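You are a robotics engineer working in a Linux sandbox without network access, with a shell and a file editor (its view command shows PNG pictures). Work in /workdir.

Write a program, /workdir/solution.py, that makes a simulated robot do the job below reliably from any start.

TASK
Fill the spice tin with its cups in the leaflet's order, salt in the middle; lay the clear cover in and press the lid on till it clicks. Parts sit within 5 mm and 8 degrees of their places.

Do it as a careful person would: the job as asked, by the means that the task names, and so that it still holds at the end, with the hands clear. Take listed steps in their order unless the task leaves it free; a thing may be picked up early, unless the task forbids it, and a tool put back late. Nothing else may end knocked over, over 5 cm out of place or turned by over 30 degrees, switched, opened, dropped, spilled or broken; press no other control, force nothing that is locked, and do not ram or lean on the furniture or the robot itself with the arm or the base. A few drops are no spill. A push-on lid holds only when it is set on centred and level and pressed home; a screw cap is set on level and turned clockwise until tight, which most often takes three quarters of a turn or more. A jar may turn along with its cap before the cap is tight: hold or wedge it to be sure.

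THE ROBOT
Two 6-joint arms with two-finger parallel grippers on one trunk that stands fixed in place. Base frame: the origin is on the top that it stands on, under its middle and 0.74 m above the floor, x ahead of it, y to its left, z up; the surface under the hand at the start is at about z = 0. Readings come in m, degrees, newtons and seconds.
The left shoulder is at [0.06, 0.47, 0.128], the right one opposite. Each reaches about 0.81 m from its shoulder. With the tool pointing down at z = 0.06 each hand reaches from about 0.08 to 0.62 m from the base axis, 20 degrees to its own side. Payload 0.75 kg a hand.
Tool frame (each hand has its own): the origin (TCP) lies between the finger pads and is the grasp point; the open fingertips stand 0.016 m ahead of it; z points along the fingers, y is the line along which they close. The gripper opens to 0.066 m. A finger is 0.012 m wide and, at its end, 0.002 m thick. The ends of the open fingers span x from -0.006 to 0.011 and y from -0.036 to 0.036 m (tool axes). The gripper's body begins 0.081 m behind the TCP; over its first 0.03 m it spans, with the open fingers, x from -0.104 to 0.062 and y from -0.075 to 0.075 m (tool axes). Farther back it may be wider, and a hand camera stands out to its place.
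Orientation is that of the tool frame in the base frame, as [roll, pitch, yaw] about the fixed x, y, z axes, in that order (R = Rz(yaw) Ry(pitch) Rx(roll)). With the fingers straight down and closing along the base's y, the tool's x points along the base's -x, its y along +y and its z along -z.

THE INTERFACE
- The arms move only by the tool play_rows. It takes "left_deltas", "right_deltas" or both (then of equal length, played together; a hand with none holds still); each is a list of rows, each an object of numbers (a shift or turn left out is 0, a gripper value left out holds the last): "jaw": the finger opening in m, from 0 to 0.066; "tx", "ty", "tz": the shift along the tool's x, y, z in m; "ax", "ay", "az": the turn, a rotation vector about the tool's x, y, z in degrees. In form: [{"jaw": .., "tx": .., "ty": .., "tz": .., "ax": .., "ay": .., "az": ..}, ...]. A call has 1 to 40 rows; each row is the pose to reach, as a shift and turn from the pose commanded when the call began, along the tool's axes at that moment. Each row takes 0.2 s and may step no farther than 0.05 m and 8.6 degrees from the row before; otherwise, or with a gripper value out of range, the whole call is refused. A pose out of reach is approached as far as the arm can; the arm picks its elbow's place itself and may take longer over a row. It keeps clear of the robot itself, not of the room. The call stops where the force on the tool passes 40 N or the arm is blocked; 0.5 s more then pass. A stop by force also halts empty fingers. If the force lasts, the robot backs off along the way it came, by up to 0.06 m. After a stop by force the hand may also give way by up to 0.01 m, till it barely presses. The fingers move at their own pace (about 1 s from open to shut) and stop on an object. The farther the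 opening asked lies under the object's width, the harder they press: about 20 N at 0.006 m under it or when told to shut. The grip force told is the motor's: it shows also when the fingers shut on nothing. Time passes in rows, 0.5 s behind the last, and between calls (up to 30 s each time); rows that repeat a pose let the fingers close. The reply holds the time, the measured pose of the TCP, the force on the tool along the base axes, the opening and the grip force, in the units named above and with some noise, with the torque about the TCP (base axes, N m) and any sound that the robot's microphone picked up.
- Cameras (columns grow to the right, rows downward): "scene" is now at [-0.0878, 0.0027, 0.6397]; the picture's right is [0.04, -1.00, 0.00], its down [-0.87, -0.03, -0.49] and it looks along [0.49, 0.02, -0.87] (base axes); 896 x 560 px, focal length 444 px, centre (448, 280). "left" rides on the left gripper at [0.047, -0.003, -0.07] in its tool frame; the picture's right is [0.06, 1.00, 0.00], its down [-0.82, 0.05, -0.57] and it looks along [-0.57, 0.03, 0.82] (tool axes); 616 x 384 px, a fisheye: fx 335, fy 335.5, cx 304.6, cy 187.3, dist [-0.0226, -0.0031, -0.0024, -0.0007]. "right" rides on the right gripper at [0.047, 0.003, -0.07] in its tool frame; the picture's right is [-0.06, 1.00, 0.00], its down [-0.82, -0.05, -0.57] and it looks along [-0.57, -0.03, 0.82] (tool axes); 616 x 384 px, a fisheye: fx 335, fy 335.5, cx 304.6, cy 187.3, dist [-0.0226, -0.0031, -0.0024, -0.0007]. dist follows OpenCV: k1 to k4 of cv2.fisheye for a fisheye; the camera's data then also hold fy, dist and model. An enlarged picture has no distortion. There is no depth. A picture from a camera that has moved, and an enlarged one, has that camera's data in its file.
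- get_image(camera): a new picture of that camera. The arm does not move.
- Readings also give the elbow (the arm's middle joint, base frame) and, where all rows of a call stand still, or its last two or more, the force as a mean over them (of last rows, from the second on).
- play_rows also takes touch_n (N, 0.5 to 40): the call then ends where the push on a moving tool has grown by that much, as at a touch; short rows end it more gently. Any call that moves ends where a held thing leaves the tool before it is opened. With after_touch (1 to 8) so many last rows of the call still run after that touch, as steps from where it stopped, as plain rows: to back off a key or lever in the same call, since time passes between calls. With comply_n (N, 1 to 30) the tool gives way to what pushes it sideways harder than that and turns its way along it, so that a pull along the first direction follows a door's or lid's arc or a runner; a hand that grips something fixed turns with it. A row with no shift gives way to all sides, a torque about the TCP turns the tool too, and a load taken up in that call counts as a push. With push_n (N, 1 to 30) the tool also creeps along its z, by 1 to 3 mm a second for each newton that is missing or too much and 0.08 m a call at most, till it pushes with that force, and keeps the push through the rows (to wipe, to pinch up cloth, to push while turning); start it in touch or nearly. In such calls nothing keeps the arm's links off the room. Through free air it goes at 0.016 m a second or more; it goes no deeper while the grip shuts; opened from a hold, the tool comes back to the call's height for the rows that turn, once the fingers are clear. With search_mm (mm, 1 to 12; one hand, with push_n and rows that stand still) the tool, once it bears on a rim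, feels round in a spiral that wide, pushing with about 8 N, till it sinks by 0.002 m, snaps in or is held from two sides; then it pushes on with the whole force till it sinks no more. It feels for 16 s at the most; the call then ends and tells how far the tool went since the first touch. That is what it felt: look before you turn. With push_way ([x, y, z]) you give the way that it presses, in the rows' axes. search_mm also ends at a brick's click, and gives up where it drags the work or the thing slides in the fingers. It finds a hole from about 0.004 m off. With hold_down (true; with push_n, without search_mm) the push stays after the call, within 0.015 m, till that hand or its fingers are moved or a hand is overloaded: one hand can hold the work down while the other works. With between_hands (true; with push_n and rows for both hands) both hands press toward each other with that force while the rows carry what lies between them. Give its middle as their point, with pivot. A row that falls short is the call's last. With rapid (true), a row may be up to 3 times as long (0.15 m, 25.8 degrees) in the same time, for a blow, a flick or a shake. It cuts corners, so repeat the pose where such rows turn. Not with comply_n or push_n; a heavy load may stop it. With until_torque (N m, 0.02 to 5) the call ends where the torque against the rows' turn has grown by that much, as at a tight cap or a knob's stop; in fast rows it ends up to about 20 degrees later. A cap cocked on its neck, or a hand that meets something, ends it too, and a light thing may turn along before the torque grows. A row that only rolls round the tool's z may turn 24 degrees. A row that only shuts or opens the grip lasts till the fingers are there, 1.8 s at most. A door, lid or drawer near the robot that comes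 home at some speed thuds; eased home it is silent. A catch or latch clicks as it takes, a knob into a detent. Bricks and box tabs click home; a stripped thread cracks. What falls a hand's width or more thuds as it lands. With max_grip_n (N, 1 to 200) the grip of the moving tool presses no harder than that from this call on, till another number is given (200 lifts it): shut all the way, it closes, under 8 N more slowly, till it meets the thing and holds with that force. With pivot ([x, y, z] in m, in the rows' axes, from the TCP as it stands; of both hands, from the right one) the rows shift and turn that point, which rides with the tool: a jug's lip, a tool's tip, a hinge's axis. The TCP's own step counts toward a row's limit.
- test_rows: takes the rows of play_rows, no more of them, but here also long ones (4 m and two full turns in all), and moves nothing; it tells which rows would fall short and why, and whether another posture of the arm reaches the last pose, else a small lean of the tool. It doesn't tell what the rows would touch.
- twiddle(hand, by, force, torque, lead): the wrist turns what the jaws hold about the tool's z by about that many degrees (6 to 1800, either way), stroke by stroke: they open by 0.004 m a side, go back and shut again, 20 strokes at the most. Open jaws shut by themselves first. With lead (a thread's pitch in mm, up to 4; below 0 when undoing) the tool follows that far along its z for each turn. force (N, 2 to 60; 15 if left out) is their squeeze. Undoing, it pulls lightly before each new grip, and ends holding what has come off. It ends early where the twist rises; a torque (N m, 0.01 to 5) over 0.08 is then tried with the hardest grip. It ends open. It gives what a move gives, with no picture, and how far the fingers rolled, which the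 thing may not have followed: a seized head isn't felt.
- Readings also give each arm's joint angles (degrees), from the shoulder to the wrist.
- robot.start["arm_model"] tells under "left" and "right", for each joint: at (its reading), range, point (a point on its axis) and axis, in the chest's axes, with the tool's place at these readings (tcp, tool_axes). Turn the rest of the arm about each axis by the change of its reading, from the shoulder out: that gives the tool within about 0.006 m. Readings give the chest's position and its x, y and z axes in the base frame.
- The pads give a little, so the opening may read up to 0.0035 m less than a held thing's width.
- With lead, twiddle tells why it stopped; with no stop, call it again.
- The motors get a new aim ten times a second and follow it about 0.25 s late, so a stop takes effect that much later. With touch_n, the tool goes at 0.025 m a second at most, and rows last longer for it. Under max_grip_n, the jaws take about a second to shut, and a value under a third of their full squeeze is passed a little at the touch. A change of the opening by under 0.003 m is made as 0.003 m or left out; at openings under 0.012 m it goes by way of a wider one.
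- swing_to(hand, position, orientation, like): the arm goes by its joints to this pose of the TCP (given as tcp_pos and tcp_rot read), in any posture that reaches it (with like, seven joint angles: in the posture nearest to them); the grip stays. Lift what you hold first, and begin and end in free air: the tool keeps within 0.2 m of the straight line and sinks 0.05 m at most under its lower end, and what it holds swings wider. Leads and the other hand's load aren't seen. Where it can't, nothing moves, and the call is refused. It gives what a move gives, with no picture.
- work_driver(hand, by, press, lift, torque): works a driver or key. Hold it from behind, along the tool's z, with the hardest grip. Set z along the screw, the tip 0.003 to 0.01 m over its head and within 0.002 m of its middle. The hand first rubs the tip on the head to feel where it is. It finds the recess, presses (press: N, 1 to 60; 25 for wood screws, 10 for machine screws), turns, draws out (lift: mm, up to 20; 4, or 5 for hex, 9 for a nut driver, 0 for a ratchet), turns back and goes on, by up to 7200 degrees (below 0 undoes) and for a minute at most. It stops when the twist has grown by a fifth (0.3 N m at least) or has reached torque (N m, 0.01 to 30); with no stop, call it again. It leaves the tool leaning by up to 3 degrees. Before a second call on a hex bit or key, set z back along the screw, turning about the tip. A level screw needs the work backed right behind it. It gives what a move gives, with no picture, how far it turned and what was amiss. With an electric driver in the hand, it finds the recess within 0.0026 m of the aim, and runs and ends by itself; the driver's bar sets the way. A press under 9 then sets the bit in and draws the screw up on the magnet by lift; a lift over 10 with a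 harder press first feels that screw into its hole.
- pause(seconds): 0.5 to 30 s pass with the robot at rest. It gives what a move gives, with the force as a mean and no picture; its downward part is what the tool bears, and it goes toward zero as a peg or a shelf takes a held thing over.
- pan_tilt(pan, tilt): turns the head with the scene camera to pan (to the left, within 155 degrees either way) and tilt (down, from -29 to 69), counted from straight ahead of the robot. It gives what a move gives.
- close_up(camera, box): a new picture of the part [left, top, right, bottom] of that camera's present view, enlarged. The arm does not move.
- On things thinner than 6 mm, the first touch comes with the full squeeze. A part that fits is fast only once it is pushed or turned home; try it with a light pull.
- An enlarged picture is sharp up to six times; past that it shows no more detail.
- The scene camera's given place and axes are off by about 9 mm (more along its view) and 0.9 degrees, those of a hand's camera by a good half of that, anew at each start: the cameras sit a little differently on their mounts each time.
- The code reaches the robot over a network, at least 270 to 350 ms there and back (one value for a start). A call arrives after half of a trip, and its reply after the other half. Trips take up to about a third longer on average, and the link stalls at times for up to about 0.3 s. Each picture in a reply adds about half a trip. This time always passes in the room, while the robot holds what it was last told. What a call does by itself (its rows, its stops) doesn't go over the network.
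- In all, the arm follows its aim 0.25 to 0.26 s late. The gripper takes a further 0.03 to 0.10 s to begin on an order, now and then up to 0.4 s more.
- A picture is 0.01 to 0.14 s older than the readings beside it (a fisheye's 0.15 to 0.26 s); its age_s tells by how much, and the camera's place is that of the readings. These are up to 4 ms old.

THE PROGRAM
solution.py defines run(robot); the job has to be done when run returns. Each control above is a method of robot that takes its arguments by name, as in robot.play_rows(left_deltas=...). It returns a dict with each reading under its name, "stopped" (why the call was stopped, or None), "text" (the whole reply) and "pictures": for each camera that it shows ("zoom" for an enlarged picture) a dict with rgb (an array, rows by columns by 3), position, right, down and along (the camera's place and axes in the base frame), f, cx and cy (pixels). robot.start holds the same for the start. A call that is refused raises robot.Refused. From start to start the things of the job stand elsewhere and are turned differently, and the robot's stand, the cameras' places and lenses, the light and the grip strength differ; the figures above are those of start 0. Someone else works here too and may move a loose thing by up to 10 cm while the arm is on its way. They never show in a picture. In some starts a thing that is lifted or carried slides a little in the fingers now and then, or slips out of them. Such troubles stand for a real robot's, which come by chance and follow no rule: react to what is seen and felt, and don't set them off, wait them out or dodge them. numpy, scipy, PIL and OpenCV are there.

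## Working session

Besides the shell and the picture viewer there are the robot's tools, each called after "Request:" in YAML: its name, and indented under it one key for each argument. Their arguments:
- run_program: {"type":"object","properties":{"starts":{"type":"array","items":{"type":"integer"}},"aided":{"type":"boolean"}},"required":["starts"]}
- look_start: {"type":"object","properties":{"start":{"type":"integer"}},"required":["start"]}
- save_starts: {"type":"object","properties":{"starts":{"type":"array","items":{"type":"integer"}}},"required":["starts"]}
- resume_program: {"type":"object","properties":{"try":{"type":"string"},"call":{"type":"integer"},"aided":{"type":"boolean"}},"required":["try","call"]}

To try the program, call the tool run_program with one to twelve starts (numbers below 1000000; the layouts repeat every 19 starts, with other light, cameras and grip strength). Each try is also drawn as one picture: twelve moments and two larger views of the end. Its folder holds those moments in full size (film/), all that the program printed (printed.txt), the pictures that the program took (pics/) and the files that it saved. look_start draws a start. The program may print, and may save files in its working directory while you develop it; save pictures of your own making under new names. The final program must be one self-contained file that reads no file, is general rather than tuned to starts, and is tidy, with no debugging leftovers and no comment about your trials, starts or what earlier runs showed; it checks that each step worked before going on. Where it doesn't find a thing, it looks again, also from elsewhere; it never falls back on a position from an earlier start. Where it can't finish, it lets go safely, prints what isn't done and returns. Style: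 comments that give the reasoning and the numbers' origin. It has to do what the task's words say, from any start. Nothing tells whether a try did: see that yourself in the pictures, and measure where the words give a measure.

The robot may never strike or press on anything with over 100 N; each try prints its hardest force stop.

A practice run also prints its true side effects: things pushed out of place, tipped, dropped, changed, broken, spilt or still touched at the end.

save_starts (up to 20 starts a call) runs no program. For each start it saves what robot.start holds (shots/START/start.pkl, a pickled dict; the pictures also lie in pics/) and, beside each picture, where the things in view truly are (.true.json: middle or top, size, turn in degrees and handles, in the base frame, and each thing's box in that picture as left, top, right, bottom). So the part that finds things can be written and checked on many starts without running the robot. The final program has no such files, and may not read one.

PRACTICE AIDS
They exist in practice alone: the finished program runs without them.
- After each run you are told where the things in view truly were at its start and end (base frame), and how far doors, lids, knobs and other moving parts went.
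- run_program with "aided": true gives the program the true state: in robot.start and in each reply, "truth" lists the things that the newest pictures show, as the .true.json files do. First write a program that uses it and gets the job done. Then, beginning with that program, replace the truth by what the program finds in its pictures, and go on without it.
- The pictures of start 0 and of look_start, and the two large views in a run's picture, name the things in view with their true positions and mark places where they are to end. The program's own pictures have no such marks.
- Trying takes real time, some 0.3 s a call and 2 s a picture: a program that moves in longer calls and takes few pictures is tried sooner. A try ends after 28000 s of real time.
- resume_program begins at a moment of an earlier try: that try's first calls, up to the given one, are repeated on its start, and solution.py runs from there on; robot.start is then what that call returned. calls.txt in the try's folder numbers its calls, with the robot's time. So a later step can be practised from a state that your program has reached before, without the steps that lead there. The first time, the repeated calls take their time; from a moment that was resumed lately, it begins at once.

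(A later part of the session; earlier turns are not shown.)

```bash
cd /workdir && cat src/p5*.py
```

```text
# ---------------------------------------------------------------- the scene camera

# The spices' colours under white light, as red, green and blue.
SPICES = {"salt": (237, 237, 230), "oregano": (128, 146, 81), "chilli": (172, 60, 46), "turmeric": (241, 190, 66),
          "cumin": (100, 70, 47), "peppercorn": (77, 72, 66), "coriander": (189, 162, 112)}
SPICE_DEPTH = 0.009     # under the cup's rim
# A cup with one side over the board's edge leans by up to some 25 degrees.
CUP_AXES = [Z] + leaning([12, 24], 8)


def hue(colour):
    """Red and blue against green, and brightness, as logarithms: so a change of
    light shifts all alike.  Brightness varies with shadow and counts for less."""
    red, green, blue = np.log(np.asarray(colour) + 10.0).T
    return np.stack([red - green, 0.7 * (blue - green), 0.35 * green], -1)


def at_height(point, eye, z):
    """Where the line of sight to a point passes this height."""
    return eye + (point - eye) * (z - eye[2]) / (point[2] - eye[2])


def inside(tin, part):
    return norm((part.middle - tin.top)[:2]) < TIN_BORE - 0.01


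def cup_outline(cup, tin, eye):
    outline = cup.outline()
    return outline.only(past(tin, eye, outline.points))


def spice_colour(view, cup, tin):
    points = np.vstack([cup.circle(radius, SPICE_DEPTH, 24) for radius in (0.004, 0.008, 0.012, 0.016)])
    points = points[past(tin, view.eye, points)]
    colours = view.colours(points) if len(points) else np.empty((0, 3))
    colours = colours[~np.isnan(colours[:, 0])]
    return hue(np.median(colours, 0)) if len(colours) else np.full(3, 9.0)


def hollowness(view, cup, tin):
    """Evidence that a cup's top end is its mouth (over 0) or its foot (under 0).  In the mouth, the
    spice meets the far wall in an edge with a contrast of 6 or more; the flat foot has 3 or less there."""
    edge = cup.circle(0.027, SPICE_DEPTH, 96)
    sights = view.eye - edge
    through = edge + SPICE_DEPTH * sights / (sights @ cup.axis)[:, None]
    edge = edge[(norm(through - cup.top) < 0.0245) & past(tin, view.eye, edge - 0.006 * Z)      # well clear of rims
                & ~np.isnan(view.colours(edge)[:, 0])]
    if unit(view.eye - cup.top) @ cup.axis < 0.35 or len(edge) < 15:
        return 0
    inward = unit(cup.top - SPICE_DEPTH * cup.axis - edge) - cup.axis
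    bands = np.array([view.colours(edge + offset * inward) for offset in np.arange(-0.0015, 0.0016, 0.0003)])
    steps = contrast((bands[4:] - bands[:-4]) / grain(bands[2:-2]))
    return np.log(np.median(steps, 1).max() / 4.5 + 0.1)


def upturned(view, part, tin):
    """A cup on its head fits the outline of a standing one, and its bright foot passes for salt."""
    return part.shape is CUP and hollowness(view, part, tin) < -0.5


def match_spices(names, colours, weights=1):
    """For each of these spices, the index of the colour that matches it best, allowing for the light's
    colour.  Weights tell how much each pairing is trusted.  A spice without a near match is left out."""
    known = hue([SPICES[name] for name in names])
    light = np.zeros(3)
    for _ in range(3):
        misfit = norm(colours[None] - light - known[:, None])
        spices, picks = linear_sum_assignment(weights * np.exp(-(misfit / 0.25) ** 2), maximize=True)
        light = np.median(colours[picks] - known[spices], 0)
    return {names[spice]: pick for spice, pick in zip(spices, picks) if misfit[spice, pick] < 0.33}


def in_line(part, other, eye):
    """Whether two fits lie on one line of sight, and so are of one thing."""
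    return part.shape is other.shape and norm(np.cross(part.middle - other.middle, unit(other.middle - eye))) < 0.02


def board_outline():
    corners = np.c_[BOARD_HALF * [[1, 1], [-1, 1], [-1, -1], [1, -1]], np.zeros(4)]
    return Outline.join([Outline.edge(corners[k - 1], corners[k], 20) for k in range(4)])


class Scene:
    """What stands where, as the scene camera sees it."""
    # The corners of four overlapping close-ups of the table within the arms' reach.
    QUARTERS = [((x0, y0), (x1, y1)) for x0, x1 in ((-0.06, 0.26), (0.24, 0.58))
                for y0, y1 in ((-0.52, 0.01), (-0.01, 0.52))]

    def __init__(self, robot):
        self.robot = robot
        self.parts = {}
        self.mount = np.eye(4)      # the camera's true place, in the axes of its given one
        self.whole = self.board = None
        self.earlier = None         # the whole view when nothing was missing

    @property
    def tin(self):
        return self.parts["tin"]

    def aim(self, pan, tilt):
        self.robot.pan_tilt(pan=pan, tilt=tilt)
        self.look()

    def look(self):
        picture = self.robot.get_image(camera="scene")["pictures"]["scene"]
        self.whole = View(picture, View.given_place(picture) @ self.mount)
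        return self.whole

    def close_up(self, points):
        pixels = self.whole.project(points)
        box = np.clip([pixels.min(0), pixels.max(0)], 0, self.whole.image.shape[1::-1])
        picture = self.robot.close_up(camera="scene", box=box.ravel().tolist())["pictures"]["zoom"]
        return View(picture, View.given_place(picture) @ self.mount)

    def close_up_over(self, low, high):
        corners = product((low[0] - 0.03, high[0] + 0.03), (low[1] - 0.03, high[1] + 0.03), [0.04])
        return self.close_up(np.array(list(corners)))

    def close_up_of(self, part, margin=0.015):
        return self.close_up(np.vstack([part.circle(part.shape.radius + margin, depth) for depth in (-0.02, 0.03)]))

    def find_tin(self):
        """Find the tin, and level the camera on it: its rim is a level circle at a known height."""
        rim = BOARD_TOP + TIN.height
        heights = rim + np.array([0, -0.02, 0.02, -0.04, 0.04])     # the camera may be far off along its view
        for _, rough in search(self.whole, TIN, (0.05, -0.4), (0.55, 0.4), 4, heights, doubt=(0.015, 2)):
            view = self.close_up_of(rough, 0.03)
            tin, quality = fit_part(view, replace(rough, axis=Z), 0.015, 2, 0.01)
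            lid = Part(LID, tin.top + LID.rings[-1][0] * Z, Z)      # its ring is as large as the tin's rim
            if quality > max(TIN.least, fit_part(view, lid, 0.01, 2, 0.005)[1]) and between(tin.axis, Z) < 5:
                if "tin" not in self.parts:
                    along = view.place[:3, 2]
                    change = pose(along * (rim - tin.top[2]) / along[2]) @ about(tin.top, align(tin.axis, Z))
                    self.mount = inverse(view.place) @ change @ view.place
                    self.whole.place, tin = change @ self.whole.place, tin.moved(change)
                self.parts["tin"] = Part(TIN, at_height(tin.top, self.whole.eye, rim), Z)
                return
        if "tin" not in self.parts:     # else the lid may hide it; the hands check it in any case
            raise Trouble("the tin was not found")

    def find_board(self):
        top_view = TopView(self.whole, (0, -0.6), (0.7, 0.6), BOARD_TOP)
        turns = [pose(axes=spin(angle, Z)) for angle in range(-15, 16)]
        for _, place, which in top_view.peaks([board_outline().moved(T) for T in turns], 1):
            rough = pose(place) @ turns[which]
            motion, quality = fit(self.whole, board_outline().moved(rough), place, [0.004, 0.004, 0.002, 0, 0, 1], 6)
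            if quality > 0.3:
                self.board = pose(-BOARD_TOP * Z) @ motion @ rough
                return
        raise Trouble("the board was not found")

    def read_leaflet(self):
        """Each spice's angle in the ring (None for the middle), in the order of filling.  The leaflet's
        steps fill the ring clockwise from the left; its last drawing shows it from above at half size."""
        angles = 90 - 60 * np.arange(6)
        middles = RING / 2 * toward(angles)
        circles = [(0 * Z, TIN.radius / 2)] + [(middle, CUP.radius / 2) for middle in middles]
        drawing = Outline.join([Part(CUP, middle, Z).ring(0, radius, radius, 32) for middle, radius in circles])
        sheet = self.board @ pose([BOARD_HALF[0] + 0.02, 0, 0], spin(-60, Y))
        low, high = np.array([[-0.02, -0.27], [0.17, -0.04]])
        view = self.close_up(apply(sheet, np.array(list(product(*zip(low, high), [0])))))
        view.place = inverse(sheet) @ view.place
        for _, place, _ in TopView(view, low, high, 0).peaks([drawing], 3):
            motion, quality = fit(view, drawing.moved(pose(place)), place, [0.004, 0.004, 0.02, 3, 3, 3], 12)
            discs = [Part(CUP, place + middle, Z).moved(motion).circle(0.007) for middle in middles]
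            printed = np.nan_to_num([np.median(view.colours(disc), 0) for disc in discs])
            picks = match_spices(list(SPICES)[1:], hue(printed / 0.6))      # the print is that much darker
            if quality > 0.45 and len(picks) == len(angles):
                return {"salt": None, **{name: angles[picks[name]] for name in sorted(picks, key=picks.get)}}
        raise Trouble("the leaflet was not read")

    def printed(self, part):
        """Whether this is one of the leaflet's drawings."""
        x, y, _ = apply(inverse(self.board), part.top)
        return x > BOARD_HALF[0] and abs(y) < LEAFLET_HALF + 0.05

    def survey(self):
        """Find the cups, the lid and the cover, wherever they are."""
        found = {CUP: [], LID: [], COVER: []}
        for low, high in self.QUARTERS:
            view = self.close_up_over(low, high)
            for shape, count, axes in ((CUP, 10, CUP_AXES), (LID, 2, [Z]), (COVER, 4, [Z])):
                for quality, part in search(view, shape, low, high, count, [BOARD_TOP + shape.height], axes):
                    if abs(part.foot[2]) < 0.035 and not (self.printed(part) or inside(self.tin, part)
                                                          or upturned(view, part, self.tin)):
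                        colour = spice_colour(view, part, self.tin) if shape is CUP else None
                        found[shape].append((quality, part, colour))
        before, self.parts = self.parts, {"tin": self.tin}
        for name, shape, least in (("lid", LID, 0.4), ("cover", COVER, 0.3)):
            free = [(quality, part) for quality, part, _ in found[shape] if quality > least
                    and all(norm((part.top - other.top)[:2]) > 0.1 for other in self.parts.values())]
            if free:
                self.parts[name] = max(free, key=lambda entry: entry[0])[1]
        self.name_cups(found[CUP] + self.cups_in_tin(), before)

    def gaps(self, name, part, points):
        """How far points on or near the named part are from the table and all other things."""
        x, y, z = np.moveaxis(apply(inverse(self.board), points), -1, 0)
        # The table's height is known better than the places of things: it needs 5 mm less of a margin.
        floor = z + 0.005 - BOARD_TOP * (abs(x) < BOARD_HALF[0] + 0.005) * (abs(y) < BOARD_HALF[1] + 0.005)
        # The leaflet leans back from the board's far edge by 30 degrees; some of that is kept as a margin.
        leaflet = np.maximum(BOARD_HALF[0] + 0.003 + 0.4 * z - x, abs(y) - LEAFLET_HALF)
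        return np.min([floor, leaflet] + [other.gap(points, other is self.tin and inside(other, part))
                                          for key, other in self.parts.items()
                                          if key != name and norm(other.top - part.top) < other.shape.radius + 0.25], 0)

    def fallen(self, view, name, point, reach=0.06):
        """The named part, lying any way up near a point: fits as (quality, part), the best first.
        Those that would float, or sink into something, are left out."""
        shape = {"cover": COVER, "lid": LID}.get(name, CUP)

        def possible(part):
            points = np.vstack([part.outline().points, part.circle(shape.grip_width / 2, shape.height)])
            return (abs(self.gaps(name, part, points).min()) < 0.02 and not self.printed(part)
                    and not any(in_line(part, other, view.eye) for key, other in self.parts.items() if key != name))

        found = []
        for part in islice(filter(possible, search_fallen(view, shape, point, reach)), 20):
            for doubt in ((0.01, 8, 0.008), (0.005, 4, 0.003)):     # the silhouette changes with the pose
                part, quality = fit_part(view, part, *doubt, self.tin)
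            if quality > 0.3 and possible(part):
                found.append((quality, part))
        return sorted(found, key=lambda entry: -entry[0])

    def changes(self):
        """The spots whose look has changed most since nothing was missing."""
        grid = np.moveaxis(np.mgrid[-0.05:0.56:0.004, -0.55:0.55:0.004, 0.04:1], 0, -1)[:, :, 0]
        now, then = (view.sample(view.project(grid)) for view in (self.look(), self.earlier or self.whole))
        change = cv2.blur(np.minimum(contrast((now - then) / grain(then)), 20), (14, 14))   # over a cup's width
        cells = np.argwhere((change == maximum_filter(change, 21)) & (change > 4))
        return [grid[cell] for cell in sorted(map(tuple, cells), key=lambda cell: -change[cell])[:5]]

    def measure(self, name):
        """Measure a loose part in a close-up of its own, trying each way that it may lean.
        Returns whether it stands there, the right way up."""
        part = self.parts.get(name)
        if part is None or part.shape is CUP and inside(self.tin, part):
            return part is not None
        view = self.close_up_of(part)
        axes = [part.axis] + (CUP_AXES[:1] + CUP_AXES[9:] if part.shape is CUP else [])
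        part, quality = max((fit_part(view, replace(part, axis=axis), 0.005, 5, 0.008) for axis in axes),
                            key=lambda result: result[1])
        self.parts[name] = replace(part, axis=Z) if part.tilt < 4 else part
        # The mouth of a lying cup passes fairly well for that of a leaning one.
        rivals = self.fallen(view, name, part.middle) if part.tilt > 4 else []
        return not upturned(view, part, self.tin) and quality > max([part.shape.least] + [
            score for score, rival in rivals if rival.tilt > FALLEN])

    def shows(self, part):
        """Whether the cover or the lid sits in its place.  Of the cover, only the knob shows in the tin."""
        view = self.close_up_of(self.tin)
        outline = part.outline_from(view.eye)
        if part.shape is COVER:
            outline = outline.only(norm((outline.points - part.top)[:, :2]) < 0.02)
        motion, quality = fit(view, outline, part.top, [0.003, 0.003, 0.002, 1, 1, 0], 25)
        seen = part.moved(motion)
        return quality > 0.3 and norm(seen.top - part.top) < 0.005 and seen.tilt < 3

    def cups_in_tin(self):
        view = self.close_up_of(self.tin)
        cups = []
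        middle = self.seat(None).top
        heights = middle[2] + np.array([0, CUP.height])     # one that has dropped may stand on the others
        for quality, rough in search(view, CUP, middle - 0.065, middle + 0.065, 12, heights):
            if quality > 0.2 and inside(self.tin, rough):
                cup, quality = self.fit_in_tin(view, rough)
                cups.append((quality, cup, spice_colour(view, cup, self.tin)))
        return cups

    def names_in_tin(self):
        return [name for name, part in self.parts.items() if part.shape is CUP and inside(self.tin, part)]

    def check_tin(self):
        """Measure the tin and the cups in it again, in one close-up."""
        view = self.close_up_of(self.tin)
        tin, quality = fit_part(view, self.tin, (0.003, 0.003, 0.0003), 0.2, 0.012)
        if quality < 0.45:
            raise Trouble("the tin is not where it was")
        self.parts["tin"] = Part(TIN, np.r_[tin.top[:2], self.tin.top[2]], Z)
        for name in self.names_in_tin():
            self.parts[name], quality = self.fit_in_tin(view, self.parts[name])
            if quality < 0.33:
                raise Trouble(f"the {name} cup is not where it was put")

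    def fit_in_tin(self, view, rough):
        """A cup in the tin.  One that stands on the floor is measured best at the floor's known height."""
        outline = cup_outline(rough, self.tin, view.eye)
        motion, quality = fit(view, outline, rough.top, [0.004] * 3 + [5, 5, 0], 30)
        cup, floor = rough.moved(motion), self.seat(None).top[2]
        if abs(cup.top[2] - floor) < 0.006 and between(cup.axis, Z) < 4:
            cup = Part(CUP, at_height(cup.top, view.eye, floor), Z)
            motion, quality = fit(view, cup_outline(cup, self.tin, view.eye), cup.top, [0.001, 0.001, 0, 0, 0, 0], 3)
            cup = cup.moved(motion)
        return cup, 0 if upturned(view, cup, self.tin) else quality

    def name_cups(self, candidates, before):
        """Name the cups by their spices' colours.  One that stands where a cup stood is likely that one."""
        cups = []
        for entry in sorted(candidates, key=lambda entry: -entry[0]):
            if entry[0] > 0.33 and all(cup.gap(entry[1].middle) > 0.01 and not in_line(entry[1], cup, self.whole.eye)
                                       for _, cup, _ in cups):
                cups.append(entry)
        if cups:
            weights = [[min(quality, 0.7) + 0.3 * (name in before and norm(before[name].top - cup.top) < 0.01)
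                        for quality, cup, _ in cups] for name in SPICES]
            colours = np.array([colour for _, _, colour in cups])
            for name, pick in match_spices(list(SPICES), colours, np.array(weights)).items():
                self.parts[name] = cups[pick][1]

    def seat(self, angle):
        """A cup in its place: in the middle (None), or in the ring at this angle."""
        offset = 0 if angle is None else RING * self.board[:3, :3] @ toward(angle)
        return Part(CUP, self.tin.foot + offset + (TIN_FLOOR + CUP.height) * Z, Z)

    def room_at(self, angle, name):
        """The spot within 2 mm of a seat that best clears the other cups' rims, on which a cup
        would catch.  The wall is higher and only guides it, so it needs no margin."""
        seat = self.seat(angle)
        shifts = np.array(list(product(*[np.arange(-0.002, 0.0021, 0.00025)] * 2, [0])))
        tops = seat.top + shifts[norm(shifts) < 0.0021]
        costs = norm(tops - seat.top) ** 2
        costs[norm((tops - self.tin.top)[:, :2]) > TIN_BORE - CUP.radius] = np.inf
        for other in set(self.names_in_tin()) - {name}:
            gaps = norm((tops - self.parts[other].top)[:, :2]) - 2 * CUP.radius
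            costs += 3 * np.maximum(0.0035 - gaps, 0) ** 2
        return Part(CUP, tops[costs.argmin()], Z)
```

```bash
cd /workdir && cat src/p6*.py; cat devtail.py tail_job.py
```

```text
# ---------------------------------------------------------------- the job

STEPS = ("filling the tin", "laying the cover in", "pressing the lid on")
HEAD_AIMS = ((0, 60), (0, 54), (8, 57), (-8, 57))       # pan and tilt; each shows all that the arms can reach


class Job:
    def __init__(self, robot):
        self.arms = [Arm(robot, side) for side in ("left", "right")]
        self.scene = Scene(robot)
        self.order = None           # see Scene.read_leaflet
        self.steps_done = 0
        self.clicked = False        # whether the lid has
        self.nudges = Counter()
        self.take = None            # how the part in the hand was taken

    # ---- what a hand's camera measures

    def sight(self, arm, name, part):
        """A part that is about to be gripped."""
        seen, quality = fit_part(arm.look(), part, 0.005, 3, 0.012, self.scene.tin)
        if quality < part.shape.least - 0.07 * (part.tilt > FALLEN):    # its sides mirror what lies behind
            raise Trouble(f"the {name} is not where it was")
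        return replace(seen, axis=Z) if seen.tilt < 3 else seen

    def check_hold(self, arm, name):
        """Measure how the part sits in the fingers now.  Returns the picture, with the part masked out."""
        for _ in range(2):
            if not arm.holds():
                raise Trouble(f"the {name} has slipped out of the fingers")
            view = arm.look(masked=arm.held.shape is not CUP)      # a cup is all between the fingers
            T = arm.pose
            part = arm.held.moved(T)
            clear = copy.deepcopy(view)
            if part.shape is COVER:     # the tin's rim would be taken for the cover's faint edge
                clear.mask(*self.scene.tin.opaque())
            # Between flat pads it can only slide in their plane, and swing about the line between them.
            motion, quality = fit(clear, part.outline_from(view.eye), apply(T, PAD),
                                  [0.003, 0.001, 0.004, 1.5, 4, 1.5], 45, T[:3, :3])
            if quality > part.shape.least:
                break
            arm.set_jaw(0)
        else:
            raise Trouble(f"the {name} does not sit in the fingers as it should")
        part = part.moved(motion)
        arm.held = part.moved(inverse(T))
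        view.mask(*part.opaque(), *arm.finger_pieces(T))
        return view

    def sight_place(self, arm, name, place):
        """Where this arm sees a place in the tin, past the part that it holds.
        The cups that are in the tin already give further rims to go by."""
        view, tin = self.check_hold(arm, name), self.scene.tin
        outline = Outline.join([tin.outline(192)] + [cup_outline(self.scene.parts[other], tin, view.eye)
                                                     for other in self.scene.names_in_tin()])
        outline = outline.only(~np.isnan(view.colours(outline.points)[:, 0]))
        if len(outline.points) < 25:    # all but hidden: go by the scene camera
            return place
        motion, quality = fit(view, outline, place.top, [0.002] * 3 + [0.5] * 3, 25)
        if quality < 0.3:
            raise Trouble("the tin is not where it was")
        return place.moved(motion)

    def views_of(self, point, distance, wishes):
        """Pictures of a point by the nearer hand that can take them."""
        for arm in sorted(self.arms, key=lambda arm: norm(point - arm.link.shoulder)):
            views = []
            if arm.opening < 0.06:      # the fingers would hide it
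                arm.set_jaw(WIDE_OPEN)
            for T in arm.viewpoints(point, distance, wishes):
                arm.travel(T)
                views.append(arm.look())
            if views:
                arm.travel(arm.rest_pose())
                return views
        return []

    def suspects(self, name):
        """Where a missing part may lie.  The scene camera looks where something has changed, and into the
        tin; then the hands look there from above, and at last all over the table."""
        scene = self.scene
        spots = scene.changes() + [scene.tin.middle]
        found = [entry for spot in spots
                 for entry in scene.fallen(scene.close_up_over(spot - 0.07, spot + 0.07), name, spot)[:1]]
        yield from (part for _, part in sorted(found, key=lambda entry: -entry[0]))
        table = [np.array(spot) for spot in product((0.42, 0.15), (-0.3, 0, 0.3), [0.03])]
        for spot, reach in [*product(spots, [0.06]), *product(table, [0.16])]:
            for view in self.views_of(spot, 0.3, [(-90 * np.sign(spot[1] + 0.01), -20)]):
                yield from (part for quality, part in scene.fallen(view, name, spot, reach)[:1] if quality > 0.4)

    def find(self, name):
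        """Look for a part that has fallen over or is hidden.  It counts as found once two of a hand's
        views agree on it.  These look from both ends of its axis too, to tell a cup's mouth from its foot."""
        scene = self.scene
        for rough in self.suspects(name):
            wishes = np.array([(0, 15), (90, -15), (180, 15), (-90, -15)]) + [heading_of(rough.axis), 0]
            views = self.views_of(rough.middle, 0.19 + rough.shape.radius, wishes)
            fits = [entry for view in views for entry in scene.fallen(view, name, rough.middle, 0.03)[:1]]
            for _, part in sorted(fits, key=lambda entry: -entry[0]):
                if sum(norm(other.middle - part.middle) < 0.01 and abs(other.axis @ part.axis) > 0.98
                       for _, other in fits) > 1:
                    scene.parts[name] = self.mouth_first(part, views) if part.shape is CUP else part
                    return
        raise Trouble(f"the {name} was not found")

    def mouth_first(self, cup, views):
        """The cup, turned end for end if its mouth proves to be at the other end, and fitted again that way."""
        tin = self.scene.tin
        ends = [[fit_part(view, guess, 0.005, 5, 0.01, tin) for view in views] for guess in (cup, cup.flipped())]
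        evidence = [sign * hollowness(view, seen, tin) for sign, fits in zip((1, -1), ends)
                    for view, (seen, quality) in zip(views, fits) if quality > 0.3]
        flip = np.median([value for value in evidence if value] or [0]) < 0
        return max(ends[int(flip)], key=lambda fit: fit[1])[0]

    # ---- picking up and putting down

    def approach(self, take, name):
        """Bring the fingers to a part, measuring it twice on the way.  Returns it as measured."""
        arm, part, opening = take.arm, take.source.part, take.source.opening(take.held)
        arm.set_jaw(max(opening, part.shape.grip_width))    # the fingers must not hide it
        T = hand_for(part, take.held, take.heading)
        for move, back in ((arm.travel, HOVER), (arm.step, 0.035)):
            move(T @ pose(-back * Z))
            seen = self.sight(arm, name, part)
            part, T = seen, pose(seen.top - part.top) @ about(part.top, align(part.axis, seen.axis)) @ T
        if opening < arm.opening - 0.003:
            arm.set_jaw(opening)
        if abs(arm.ease(T, -T[:3, 2])) > 0.005:
            raise Trouble(f"the fingers did not get down to the {name}")
        return part

    def pick(self, take, name):
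        arm, source = take.arm, take.source
        part = self.approach(take, name)
        arm.set_jaw(0)
        if abs(arm.opening - width_of(take.held)) > 0.006:
            arm.set_jaw(source.opening(take.held))
            raise Trouble(f"the fingers did not close on the {name}")
        arm.held, arm.clicked = part.moved(inverse(arm.pose)), False
        self.take = take
        del self.scene.parts[name]
        arm.step(pose((0.045 if source.in_tin else 0.025) * Z) @ arm.pose)
        if part.tilt < FALLEN:
            self.check_hold(arm, name)
        arm.travel(hand_for(source.above, arm.held, take.heading))

    def put_down(self, arm, stop, planned_heading):
        """Set the held part down for the time being; some millimetres do not matter."""
        cost, heading, _ = stop.best(arm, arm.held)
        heading = heading if np.isfinite(cost) else planned_heading
        arm.travel(hand_for(stop.above, arm.held, heading))
        arm.ease(hand_for(stop.part, arm.held, heading), aside=0.005)
        self.release(arm, stop.opening(arm.held))

    def lower(self, arm, name, goal, gate, slack):
        """Carry the held part over its goal in the tin, and lower it till at most `slack` is
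        left.  Its foot first stops at the height `gate`, just over what it could catch on."""
        cost, heading, drop = goal.best(arm, arm.held)
        if np.isinf(cost):
            raise Trouble(f"the {name} cannot be put in as it is held")
        arm.travel(hand_for(goal.above, arm.held, heading))
        rise, aside = gate - goal.part.foot[2], np.zeros(3)
        T = pose(rise * Z) @ hand_for(self.sight_place(arm, name, goal.part), arm.held, heading)
        arm.ease(T, unit(apply(arm.pose - T, arm.held.foot)), 0.002)
        for _ in range(3):
            place = self.sight_place(arm, name, goal.part).moved(pose(aside))
            T = hand_for(place, arm.held, heading)
            arm.ease(pose(rise * Z) @ T, aside=0.0008)
            if drop + arm.ease(pose(drop * Z) @ T, stride=0.012) < slack:
                return
            self.check_hold(arm, name)      # it may have slid down in the fingers, and so be in already
            part = arm.held.moved(arm.pose)
            left = (part.top - place.top)[2]
            if left < slack:
                return
            if between(part.axis, place.axis) > 0.7:    # it tips away from what it has caught on
                aside += 0.0012 * unit(part.axis - place.axis)
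            arm.step(pose((rise - left + 0.003) * Z) @ arm.pose)
        raise Trouble(f"the {name} catches on something on its way in")

    def release(self, arm, opening):
        arm.set_jaw(opening)
        arm.held = None
        self.withdraw(arm)

    def withdraw(self, arm):
        """Back out along the fingers, and go to rest."""
        if arm.pose[2, 3] < 0.16:
            arm.step(arm.pose @ pose(-0.025 * Z))
            arm.step(arm.pose @ pose(-(HOVER - 0.025) * Z), 0.02)
        arm.travel(arm.rest_pose())

    def clear_hands(self):
        """Put back what a hand still holds, and bring both to rest."""
        for arm in self.arms:
            if arm.holds():
                arm.step(pose(max(CARRY_FOOT - arm.held.moved(arm.pose).lowest, 0.005) * Z) @ arm.pose)
                self.put_down(arm, self.take.source, self.take.heading)
            elif arm.pose[2, 3] < 0.16:
                self.withdraw(arm)
            arm.swing_to_rest()

    def free_spots(self, name):
        """Points on the board with room for this part round them."""
        radius = self.scene.parts[name].shape.radius
        x, y = BOARD_HALF - radius - 0.015
        spots = apply(self.scene.board, np.array(list(product(np.linspace(-x, x, 4), np.linspace(-y, y, 11),
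                                                              [BOARD_TOP]))))
        gaps = np.min([norm((spots - other.middle)[:, :2]) - other.shape.radius - radius
                       for key, other in self.scene.parts.items() if key != name], 0)
        return spots[gaps > 0.015]

    def relays(self, name):
        """Places to put a part down at on its way, each with the stop that must follow and an extra cost.  A cup
        that is hard to stand up at once is first laid down with its mouth toward a shoulder, the easiest way.
        One on its head in the tin may have to be lifted out as it is even before that."""
        part = self.scene.parts[name]
        for spot in self.free_spots(name):
            standing = Stop(self.scene, name, Part(part.shape, spot + part.shape.height * Z, Z))
            way = 5 * norm(spot - part.middle)      # the longer it is carried, the likelier it slips
            yield standing, self.goal(name), way
            for arm in self.arms:
                axis = toward(heading_of(arm.link.shoulder - spot))
                lying = Stop(self.scene, name, Part(CUP, spot + CUP.radius * Z + CUP.height / 2 * axis, axis))
                yield lying, standing, way + 8
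                yield Stop(self.scene, name, standing.part.flipped()), lying, way + 16

    def relay(self, name, tilt_limit):
        """Stand a part on a free spot of the board, by way of stops at which
        it leans by less than the limit.  Returns whether it could be moved."""
        takes = Stop(self.scene, name, self.scene.parts[name]).takes(self.arms)
        moves = [(take.cost + extra, take, stop, following) for stop, following, extra in self.relays(name)
                 if stop.part.tilt < tilt_limit and (take := stop.easiest(takes))]
        for _, take, stop, following in sorted(moves, key=lambda move: move[0]):
            onward = following.easiest(stop.takes(self.arms))
            if onward and onward.cost < 10:
                self.pick(take, name)
                self.put_down(take.arm, stop, stop.best(take.arm, take.held)[1])
                self.scene.parts[name] = stop.part
                if stop.part.tilt > FALLEN:
                    self.relay(name, stop.part.tilt - FALLEN)
                return True
        return False

    def set_aside(self, name):
        """Move a part that cannot go straight to its place.  If it is
        hemmed in by the cups in the tin, these come out first, one by one."""
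        parts, in_tin = dict(self.scene.parts), self.scene.names_in_tin()
        queue = sorted(in_tin if name in in_tin else [name], key=lambda key: parts[key].gap(parts[name].middle))
        if not any(self.relay(key, parts[key].tilt + 90 - FALLEN) for key in queue):
            raise Trouble(f"no hand can move the {name}")
        self.scene.survey()

    # ---- the steps

    def goal(self, name):
        tin = self.scene.tin
        if name == "lid":
            return Stop(self.scene, name, Part(LID, tin.top + (LID.height - LID_SKIRT) * Z, Z))
        if name == "cover":
            return Stop(self.scene, name, Part(COVER, self.scene.seat(None).top + COVER.height * Z, Z))
        # Between close neighbours there is no room for the fingertips, and a cup that
        # is two thirds in can only slide down into its place: it may be let go early.
        return Stop(self.scene, name, self.scene.room_at(self.order[name], name), (0, 0.004, 0.008))

    def fetch(self, name):
        """Pick a part up so that it can go to its place.  Returns the arm, or
        None if the part could only be moved to where that will be possible."""
        if not self.scene.measure(name):
            self.find(name)
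        elif None not in map(self.scene.parts.get, self.order):
            self.scene.earlier = self.scene.look()
        part = self.scene.parts[name]
        goal = self.goal(name)
        take = goal.easiest(Stop(self.scene, name, part).takes(self.arms))
        taken = part.shape is CUP and any(self.scene.parts[other].gap(goal.part.middle) < CUP.radius - 0.004
                                          for other in set(self.scene.names_in_tin()) - {name})
        if take is None or taken or part.tilt > FALLEN:
            self.set_aside(name)
            return None
        self.pick(take, name)
        return take.arm

    def put_cup(self, name):
        if arm := self.fetch(name):
            goal = self.goal(name)
            self.lower(arm, name, goal, goal.part.top[2] + 0.007, 0.014)
            self.release(arm, goal.opening(arm.held))
            self.scene.parts[name] = goal.part
            self.scene.check_tin()

    def nudge(self, name):
        """Shift a cup to its seat.  There is no room to grip it, so the fingertips
        go 6 mm into its mouth, which is clear of the spice, and spread till they fill it."""
        self.nudges[name] += 1
        cup, seat = self.scene.parts[name], self.scene.seat(self.order[name])
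        holds = [(hold(replace(CUP, grip_width=0.026), lean, 0, 0.001), 0) for lean in range(-10, 31, 5)]
        takes = Stop(self.scene, name, cup).takes(self.arms, holds)
        if not takes:
            raise Trouble(f"no hand can reach into the {name} cup")
        arm = takes[0].arm
        seen = self.approach(takes[0], name)
        arm.set_jaw(0.042)
        for _ in range(2):
            arm.step(pose(seat.top - cup.top) @ hand_for(seen, takes[0].held, takes[0].heading), 0.003)
        self.release(arm, 0.03)
        self.scene.parts[name] = seat
        self.scene.check_tin()

    def fill(self):
        """One move toward a full tin.  What is out of order is set right before the next cup goes in."""
        cups = {name: self.scene.parts.get(name) for name in self.order}
        misses = {name: norm(cups[name].top - self.scene.seat(self.order[name]).top)
                  for name in self.scene.names_in_tin()}
        lost = [name for name, cup in cups.items() if cup is None]
        # The camera measures a cup to about 1 mm, so 3.5 mm keeps it within the 5 mm allowed.
        off = [name for name, miss in misses.items() if miss > 0.0035 or cups[name].tilt > 0]
        strays = [name for name in off if misses[name] > 0.02 or cups[name].tilt > 0 or self.nudges[name] > 3]
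        waiting = [name for name in cups if name not in misses]
        if strays:      # these may hide others
            self.put_cup(max(strays, key=lambda name: cups[name].top[2]))
            self.nudges.clear()
            self.scene.survey()
        elif lost:
            self.find(lost[0])
            self.set_aside(lost[0])
        elif off:
            self.nudge(max(off, key=misses.get))
        elif waiting:
            self.put_cup(waiting[0])
        else:
            self.steps_done += 1

    def put_cover(self):
        if arm := self.fetch("cover"):
            goal = self.goal("cover")
            self.lower(arm, "cover", goal, self.scene.tin.top[2] + 0.02, 0.005)
            self.release(arm, goal.opening(arm.held))
            if not self.scene.shows(goal.part):
                raise Trouble("the cover does not lie in its place")
            self.steps_done += 1

    def put_lid(self):
        if self.clicked:    # it is fast now; to take it again would lift the tin
            if not self.scene.shows(self.goal("lid").part):
                raise Trouble("the lid has clicked, but is not seen in its place")
            self.steps_done += 1
        elif arm := self.fetch("lid"):
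            goal = self.goal("lid")
            try:
                self.lower(arm, "lid", goal, self.scene.tin.top[2] + 0.007, 0.004)
                arm.press(32)       # push fits go home under 30 N at the most
            finally:
                self.clicked = arm.clicked
                if self.clicked:
                    self.release(arm, LID.grip_width + 0.02)
            if not self.clicked:
                raise Trouble("the lid did not click")

    def take_stock(self):
        """Find the tin, the board and the leaflet; where that fails, with the head turned a little otherwise."""
        for pan, tilt in HEAD_AIMS:
            self.scene.aim(pan, tilt)
            try:
                self.scene.find_tin()
                self.scene.find_board()
                self.order = self.order or self.scene.read_leaflet()
                return
            except Trouble:
                if (pan, tilt) == HEAD_AIMS[-1]:
                    raise

    def work(self):
        """Take stock, and go on from wherever the job stands."""
        self.clear_hands()
        self.take_stock()
        for arm in self.arms:
            if not arm.calibrated:
                calibrate(arm, self.scene.tin)
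                arm.travel(arm.rest_pose())
        self.scene.survey()
        for _ in range(20):     # a job without mishaps takes ten moves
            (self.fill, self.put_cover, self.put_lid)[self.steps_done]()
            if self.steps_done == len(STEPS):
                return
        raise Trouble("the moves make no headway")


def run(robot):
    job = Job(robot)
    troubles = Counter()
    # Mishaps come by chance, so many are borne; the same one five times over will not go away.
    while troubles.total() < 20 and max(troubles.values(), default=0) < 5:
        try:
            job.work()
            print("Done: the cups, the cover and the lid are in their places.")
            return
        except (Trouble, robot.Refused) as trouble:
            print("Trouble:", trouble)
            troubles[str(trouble)] += 1
            for arm in job.arms:
                arm.shunned.append(arm.pose)
    try:
        job.clear_hands()
    except (Trouble, robot.Refused) as trouble:
        print("Trouble:", trouble)
    print("Not done:", ", ".join(STEPS[job.steps_done:]))
# ======== development only
import pickle, time, traceback
np.set_printoptions(precision=4,suppress=True,linewidth=220)
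import builtins
_LOG=open('log.txt','w')
def print(*a,**k):
    builtins.print(*a,file=_LOG,flush=True)
    if a and str(a[0]).startswith(('Trouble','Not done','Done')): builtins.print('t=%.0f'%DEV['t'],*a)
DEV=dict(n=0,fits=[],truth={},calls=[],t=0)
class Proxy:
    def __init__(s,robot): s.r=robot; s.start=robot.start; s.Refused=robot.Refused; s.note(robot.start)
    def note(s,rep):
        for t in rep.get('truth') or []: DEV['truth'][t['name']]=t
        for k,p in (rep.get('pictures') or {}).items(): p['tag']='%03d_%s'%(DEV['n']+sum(c[1]=='pan_tilt' for c in DEV['calls']),k)
        DEV['t']=rep.get('t',DEV['t'])
    def __getattr__(s,name):
        f=getattr(s.r,name)
        def g(**kw):
            DEV['n']+=1; rep=f(**kw); s.note(rep)
            DEV['calls'].append((DEV['n'],name,kw,{k:v for k,v in rep.items() if k!='pictures'}))
            if name=='play_rows':
                extra=[l for l in rep['text'].split('\n') if not l.startswith(('t:','left_','right_','chest','head','left joints','right joints'))]
                if extra: print('   [%d]'%DEV['n'],' / '.join(extra)[:300])
            return rep
        return g
_vi=View.__init__
def _init(s,picture,place): _vi(s,picture,place); s.tag=picture.get('tag')
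View.__init__=_init
_fit=fit
def fit(view,outline,pivot,doubt,reach,axes=np.eye(3),**k):
    m,q=_fit(view,outline,pivot,doubt,reach,axes,**k)
    import sys
    fr=sys._getframe(1); who=fr.f_code.co_name+'<'+fr.f_back.f_code.co_name
    if 'search' not in who:
        DEV['fits'].append(dict(tag=view.tag,who=who,place=view.place.copy(),mask=np.packbits(np.isnan(view.image[...,0])),outline=(outline.points,outline.along,outline.half),pivot=pivot,doubt=doubt,reach=reach,axes=axes,motion=m,q=q))
        print('   fit',view.tag,who,'q %.2f'%q,'shift',np.round((apply(m,pivot)-pivot)*1e3,1),'turn',np.round(turn_of(m),1))
    return m,q
_step=Arm.step
def _st(s,T,*a,**k):
    p0=s.pose; _step(s,T,*a,**k); e=(s.pose-T)[:3,3]*1e3; A=spin(s.angles[0],Z)
    print('   step[%d] z %.1f err r,t,z'%(DEV['n'],s.pose[2,3]*1e3),np.round(e@A,1),'rot',np.round(turn_of(s.pose[:3,:3]@T[:3,:3].T)@A,1),'way',s.way[:3],'trim',np.round(s.trim[:3],2),'bend %.0f'%s.angles[2])
Arm.step=_st
def true_rel():
    T=DEV['truth']
    if 'round spice tin' not in T: return
    c=np.array(T['round spice tin']['centre']); out=['tin %s'%c]
    for n,t in T.items():
        d=np.array(t.get('centre',[9,9,9]))-c
        if norm(d[:2])<0.09 and 'round' not in n and 'board' not in n: out.append('%s r%.0f a%.1f z%.0f t%s'%(n[:4],norm(d[:2])*1e3,heading_of(d),t['centre'][2]*1e3,t.get('tilt')))
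    print('   TRUE',' | '.join(out))
def dev_run(f,robot):
    try: f(Proxy(robot))
    except Exception: print(traceback.format_exc()); builtins.print(traceback.format_exc()[-400:])
    finally: pickle.dump(DEV,open("dev.pkl","wb"))

_so=solve_offsets
def solve_offsets(a,tin,s):
    m=_so(a,tin,s); print('CAL',a.side,len(s),'miss %.1f'%(m*1e3),a.offsets.round(1),(a.shift*1e3).round(1),((a.mount-a.given_mount)[:3,3]*1e3).round(1),turn_of(inverse(a.given_mount)@a.mount).round(1)); return m
_ch=Job.check_hold
def _c(s,arm,name):
    v=_ch(s,arm,name); print('   held',name,(arm.held.top*1e3).round(1),'axis',np.degrees(arm.held.axis[:2]).round(1),'op',arm.opening); return v
Job.check_hold=_c
_ct=Scene.check_tin
def _t(s,*a):
    names=s.names_in_tin(); r=_ct(s,*a); true_rel(); print('   SEEN',' | '.join('%s r%.1f a%.1f z%.1f t%.0f'%(n[:4],norm((s.parts[n].top-s.tin.top)[:2])*1e3,heading_of(s.parts[n].top-s.tin.top),s.parts[n].top[2]*1e3,between(s.parts[n].axis,Z)) for n in names)); return r
Scene.check_tin=_t
_run=run
def run(robot): dev_run(_run,robot)
```

```bash
cd /workdir && cat src/p*.py > solution.py && python -m pyflakes solution.py; awk 'length>120' solution.py | wc -l; cp -r src old/src_033
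```

```text
0
python3.13: No module named pyflakes
```

Request:
run_program:
  starts: [78,79,80,81,82,83]

```text
start 78: the program ran to its end; ended at 594 s after 343 calls; force stops 0; side effects: none; picture: runs/033_start78/film.png
truly, at the start (base frame, m): round spice tin middle [0.32, 0.045, 0.043], turned -90.0 degrees; salt cup middle [0.171, -0.2, 0.019], turned 16.0 degrees; turmeric cup middle [0.192, 0.328, 0.026], turned 36.0 degrees; chilli cup middle [0.474, 0.032, 0.031], turned 85.0 degrees; oregano cup middle [0.216, -0.112, 0.031], turned 53.0 degrees; coriander cup middle [0.477, 0.133, 0.031], turned -90.0 degrees; peppercorn cup middle [0.233, 0.22, 0.031], turned -14.0 degrees; cumin cup middle [0.477, -0.043, 0.031], turned -90.0 degrees; clear cover middle [0.413, 0.277, 0.021], turned -90.0 degrees; spice tin lid middle [0.413, -0.187, 0.029], turned -90.0 degrees; red napkin middle [0.356, 0.535, 0.021], its own corners [[0.315, 0.555, 0.001], [0.341, 0.435, 0.003], [0.331, 0.595, 0.03], [0.366, 0.623, 0.001]], 20% lying open
truly, at the end (base frame, m): round spice tin middle [0.321, 0.046, 0.043], turned -90.0 degrees; salt cup middle [0.321, 0.046, 0.035], turned -64.0 degrees; turmeric cup middle [0.372, 0.016, 0.035], turned 165.0 degrees; chilli cup middle [0.371, 0.076, 0.035], turned 152.0 degrees; oregano cup middle [0.318, 0.105, 0.035], turned 48.0 degrees; coriander cup middle [0.269, 0.075, 0.035], turned -22.0 degrees; peppercorn cup middle [0.27, 0.015, 0.035], turned -79.0 degrees; cumin cup middle [0.321, -0.013, 0.035], turned -130.0 degrees; clear cover middle [0.321, 0.045, 0.063], turned -130.0 degrees; spice tin lid middle [0.321, 0.046, 0.084], turned -30.0 degrees; red napkin middle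 [0.356, 0.535, 0.021], its own corners [[0.315, 0.555, 0.001], [0.341, 0.435, 0.003], [0.331, 0.595, 0.03], [0.366, 0.623, 0.001]], 20% lying open
Trouble: the coriander is not where it was
Done: the cups, the cover and the lid are in their places.

start 79: the program ran to its end; ended at 572 s after 357 calls; force stops 0; side effects: none; picture: runs/033_start79/film.png
truly, at the start (base frame, m): round spice tin middle [0.32, -0.055, 0.043], turned -90.0 degrees; salt cup middle [0.172, -0.336, 0.019], turned 89.0 degrees; turmeric cup middle [0.163, 0.196, 0.019], turned 29.0 degrees; chilli cup middle [0.477, -0.055, 0.031], turned -90.0 degrees; oregano cup middle [0.22, -0.212, 0.031], turned 122.0 degrees; coriander cup middle [0.477, 0.033, 0.031], turned -90.0 degrees; peppercorn cup middle [0.163, 0.084, 0.019], turned 121.0 degrees; cumin cup middle [0.477, -0.143, 0.031], turned -90.0 degrees; clear cover middle [0.374, 0.21, 0.021], turned -171.0 degrees; spice tin lid middle [0.413, -0.287, 0.029], turned -90.0 degrees; dark wooden board middle [0.365, -0.055, 0.006], turned -90.0 degrees; red napkin middle [0.356, 0.435, 0.021], its own corners [[0.315, 0.455, 0.001], [0.341, 0.335, 0.003], [0.331, 0.495, 0.03], [0.366, 0.523, 0.001]], 20% lying open; spice tin leaflet middle [0.629, -0.069, 0.133], turned -90.0 degrees
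truly, at the end (base frame, m): round spice tin middle [0.321, -0.055, 0.043], turned -90.0 degrees; salt cup middle [0.322, -0.057, 0.035], turned 34.0 degrees; turmeric cup middle [0.373, -0.085, 0.035], turned 163.0 degrees; chilli cup middle [0.372, -0.024, 0.035], turned -151.0 degrees; oregano cup middle [0.32, 0.003, 0.035], turned -163.0 degrees; coriander cup middle [0.269, -0.027, 0.035], turned -12.0 degrees; peppercorn cup middle [0.269, -0.085, 0.035], turned 176.0 degrees; cumin cup middle [0.32, -0.114, 0.035], turned -150.0 degrees; clear cover middle [0.321, -0.056, 0.063], turned 129.0 degrees; spice tin lid middle [0.321, -0.055, 0.084], turned -60.0 degrees; red napkin middle [0.356, 0.435, 0.021], its own corners [[0.315, 0.455, 0.001], [0.341, 0.335, 0.003], [0.331, 0.495, 0.03], [0.366, 0.523, 0.001]], 20% lying open; red tape gun middle [0.159, 0.716, 0.029], turned 10.0 degrees
Trouble: the turmeric is not where it was
Done: the cups, the cover and the lid are in their places.

start 80: the program ran to its end; ended at 544 s after 324 calls; force stops 0; side effects: none; picture: runs/033_start80/film.png
truly, at the start (base frame, m): round spice tin middle [0.27, -0.005, 0.043], turned -90.0 degrees; salt cup middle [0.144, -0.311, 0.026], turned -161.0 degrees; turmeric cup middle [0.232, 0.189, 0.031], turned 174.0 degrees; chilli cup middle [0.427, -0.054, 0.031], turned -13.0 degrees; oregano cup middle [0.185, -0.224, 0.031], turned 89.0 degrees; coriander cup middle [0.427, 0.083, 0.031], turned -90.0 degrees; peppercorn cup middle [0.122, 0.247, 0.019], turned 33.0 degrees; cumin cup middle [0.4, -0.176, 0.031], turned -108.0 degrees; clear cover middle [0.363, 0.227, 0.021], turned -90.0 degrees; spice tin lid middle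 [0.342, -0.33, 0.029], turned -99.0 degrees; dark wooden board middle [0.315, -0.005, 0.006], turned -90.0 degrees; spice tin leaflet middle [0.575, -0.005, 0.133], turned -90.0 degrees; red napkin middle [0.306, 0.485, 0.021], its own corners [[0.265, 0.505, 0.001], [0.291, 0.385, 0.003], [0.281, 0.545, 0.03], [0.316, 0.573, 0.001]], 20% lying open
truly, at the end (base frame, m): round spice tin middle [0.268, -0.008, 0.043], turned -89.0 degrees; salt cup middle [0.269, -0.008, 0.035], turned 152.0 degrees; turmeric cup middle [0.32, -0.038, 0.035], turned -154.0 degrees; chilli cup middle [0.32, 0.022, 0.035], turned -28.0 degrees; oregano cup middle [0.267, 0.05, 0.035], turned 164.0 degrees; coriander cup middle [0.217, 0.022, 0.035], turned -29.0 degrees; peppercorn cup middle [0.217, -0.037, 0.035], turned 24.0 degrees; cumin cup middle [0.268, -0.068, 0.035], turned -62.0 degrees; clear cover middle [0.268, -0.009, 0.063], turned 150.0 degrees; spice tin lid middle [0.268, -0.008, 0.084], turned 56.0 degrees; red napkin middle [0.306, 0.485, 0.021], its own corners [[0.265, 0.505, 0.001], [0.291, 0.385, 0.003], [0.281, 0.545, 0.03], [0.316, 0.573, 0.001]], 20% lying open; red tape gun middle [0.109, 0.766, 0.029], turned 10.0 degrees
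Done: the cups, the cover and the lid are in their places.

start 81: the program ran to its end; ended at 546 s after 311 calls; force stops 0; side effects: none; picture: runs/033_start81/film.png
truly, at the start (base frame, m): round spice tin middle [0.32, -0.055, 0.043], turned -90.0 degrees; salt cup middle [0.178, -0.345, 0.019], turned 102.0 degrees; turmeric cup middle [0.214, 0.249, 0.031], turned 5.0 degrees; chilli cup middle [0.477, -0.055, 0.031], turned -90.0 degrees; oregano cup middle [0.191, -0.209, 0.026], turned -108.0 degrees; coriander cup middle [0.477, 0.033, 0.031], turned -90.0 degrees; peppercorn cup middle [0.262, 0.135, 0.031], turned 22.0 degrees; cumin cup middle [0.477, -0.143, 0.031], turned -90.0 degrees; clear cover middle [0.413, 0.177, 0.021], turned -90.0 degrees; spice tin lid middle [0.413, -0.287, 0.029], turned -90.0 degrees; dark wooden board middle [0.365, -0.055, 0.006], turned -90.0 degrees; spice tin leaflet middle [0.625, -0.055, 0.133], turned -90.0 degrees; red napkin middle [0.356, 0.435, 0.021], its own corners [[0.315, 0.456, 0.001], [0.341, 0.335, 0.003], [0.331, 0.495, 0.03], [0.366, 0.523, 0.001]], 20% lying open
truly, at the end (base frame, m): round spice tin middle [0.32, -0.055, 0.043], turned -90.0 degrees; salt cup middle [0.32, -0.055, 0.035], turned 62.0 degrees; turmeric cup middle [0.369, -0.086, 0.035], turned 46.0 degrees; chilli cup middle [0.372, -0.026, 0.035], turned -155.0 degrees; oregano cup middle [0.32, 0.004, 0.035], turned -156.0 degrees; coriander cup middle [0.268, -0.025, 0.035], turned -11.0 degrees; peppercorn cup middle [0.269, -0.083, 0.035], turned 115.0 degrees; cumin cup middle [0.318, -0.114, 0.035], turned -155.0 degrees; clear cover middle [0.319, -0.055, 0.063], turned -80.0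 degrees; spice tin lid middle [0.32, -0.055, 0.084], turned -55.0 degrees; red napkin middle [0.356, 0.435, 0.021], its own corners [[0.315, 0.456, 0.001], [0.341, 0.335, 0.003], [0.331, 0.495, 0.03], [0.366, 0.523, 0.001]], 20% lying open; red tape gun middle [0.159, 0.716, 0.029], turned 10.0 degrees
Done: the cups, the cover and the lid are in their places.

start 82: the program ran to its end; ended at 714 s after 412 calls; force stops 0; side effects: none; picture: runs/033_start82/film.png
truly, at the start (base frame, m): round spice tin middle [0.32, -0.005, 0.043], turned -90.0 degrees; salt cup middle [0.17, -0.194, 0.019], turned -155.0 degrees; turmeric cup middle [0.242, 0.144, 0.031], turned 168.0 degrees; chilli cup middle [0.477, -0.005, 0.031], turned -90.0 degrees; oregano cup middle [0.194, -0.302, 0.027], turned -36.0 degrees; coriander cup middle [0.458, 0.087, 0.031], turned -180.0 degrees; peppercorn cup middle [0.168, 0.279, 0.019], turned -131.0 degrees; cumin cup middle [0.477, -0.093, 0.031], turned -90.0 degrees; clear cover middle [0.413, 0.227, 0.021], turned -90.0 degrees; spice tin lid middle [0.413, -0.237, 0.029], turned -90.0 degrees; dark wooden board middle [0.365, -0.005, 0.006], turned -90.0 degrees; spice tin leaflet middle [0.63, 0.011, 0.133], turned -90.0 degrees; red napkin middle [0.356, 0.485, 0.021], its own corners [[0.315, 0.506, 0.001], [0.341, 0.385, 0.003], [0.331, 0.545, 0.03], [0.366, 0.573, 0.001]], 20% lying open
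truly, at the end (base frame, m): round spice tin middle [0.32, -0.004, 0.043], turned -90.0 degrees; salt cup middle [0.32, -0.005, 0.035], turned 149.0 degrees; turmeric cup middle [0.371, -0.035, 0.035], turned -146.0 degrees; chilli cup middle [0.371, 0.026, 0.035], turned -150.0 degrees; oregano cup middle [0.319, 0.055, 0.035], turned -71.0 degrees; coriander cup middle [0.269, 0.024, 0.035], turned 14.0 degrees; peppercorn cup middle [0.268, -0.034, 0.035], turned -47.0 degrees; cumin cup middle [0.319, -0.064, 0.035], turned 126.0 degrees; clear cover middle [0.32, -0.005, 0.063], turned 145.0 degrees; spice tin lid middle [0.32, -0.004, 0.084], turned 6.0 degrees; red napkin middle [0.356, 0.485, 0.021], its own corners [[0.315, 0.506, 0.001], [0.341, 0.385, 0.003], [0.331, 0.545, 0.03], [0.366, 0.573, 0.001]], 20% lying open; red tape gun middle [0.159, 0.766, 0.029], turned 10.0 degrees
Trouble: the right arm was stopped in row 4 (right hand): the held thing left the tool; the commanded pose is now the measured one
Trouble: the oregano cannot be put in as it is held
Trouble: the right arm was stopped in row 8 (right hand): the held thing left the tool; the commanded pose is now the measured one
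Done: the cups, the cover and the lid are in their places.

start 83: the program ran to its end; ended at 567 s after 339 calls; force stops 0; side effects: none; picture: runs/033_start83/film.png
truly, at the start (base frame, m): round spice tin middle [0.32, -0.055, 0.043], turned -90.0 degrees; salt cup middle [0.272, -0.38, 0.031], turned 66.0 degrees; turmeric cup middle [0.193, 0.247, 0.026], turned -65.0 degrees; chilli cup middle [0.477, -0.055, 0.031], turned -90.0 degrees; oregano cup middle [0.185, -0.204, 0.025], turned -163.0 degrees; coriander cup middle [0.477, 0.033, 0.031], turned -90.0 degrees; peppercorn cup middle [0.172, 0.121, 0.019], turned 72.0 degrees; cumin cup middle [0.477, -0.143, 0.031], turned -90.0 degrees; clear cover middle [0.411, 0.195, 0.021], turned 95.0 degrees; spice tin lid middle [0.413, -0.287, 0.029], turned -90.0 degrees; red napkin middle [0.356, 0.435, 0.021], its own corners [[0.315, 0.455, 0.001], [0.341, 0.335, 0.003], [0.331, 0.495, 0.03], [0.366, 0.523, 0.001]], 20% lying open; dark wooden board middle [0.365, -0.055, 0.006], turned -90.0 degrees; spice tin leaflet middle [0.625, -0.055, 0.133], turned -90.0 degrees
truly, at the end (base frame, m): round spice tin middle [0.322, -0.054, 0.043], turned -89.0 degrees; salt cup middle [0.323, -0.053, 0.035], turned 47.0 degrees; turmeric cup middle [0.372, -0.084, 0.035], turned 37.0 degrees; chilli cup middle [0.373, -0.026, 0.035], turned -151.0 degrees; oregano cup middle [0.323, 0.005, 0.035], turned 152.0 degrees; coriander cup middle [0.27, -0.025, 0.035], turned -15.0 degrees; peppercorn cup middle [0.271, -0.083, 0.035], turned 128.0 degrees; cumin cup middle [0.32, -0.112, 0.035], turned -160.0 degrees; clear cover middle [0.322, -0.053, 0.063], turned 105.0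 degrees; spice tin lid middle [0.322, -0.054, 0.084], turned -55.0 degrees; red napkin middle [0.356, 0.435, 0.021], its own corners [[0.315, 0.455, 0.001], [0.341, 0.335, 0.003], [0.331, 0.495, 0.03], [0.366, 0.523, 0.001]], 20% lying open; red tape gun middle [0.159, 0.716, 0.029], turned 10.0 degrees
Done: the cups, the cover and the lid are in their places.
```

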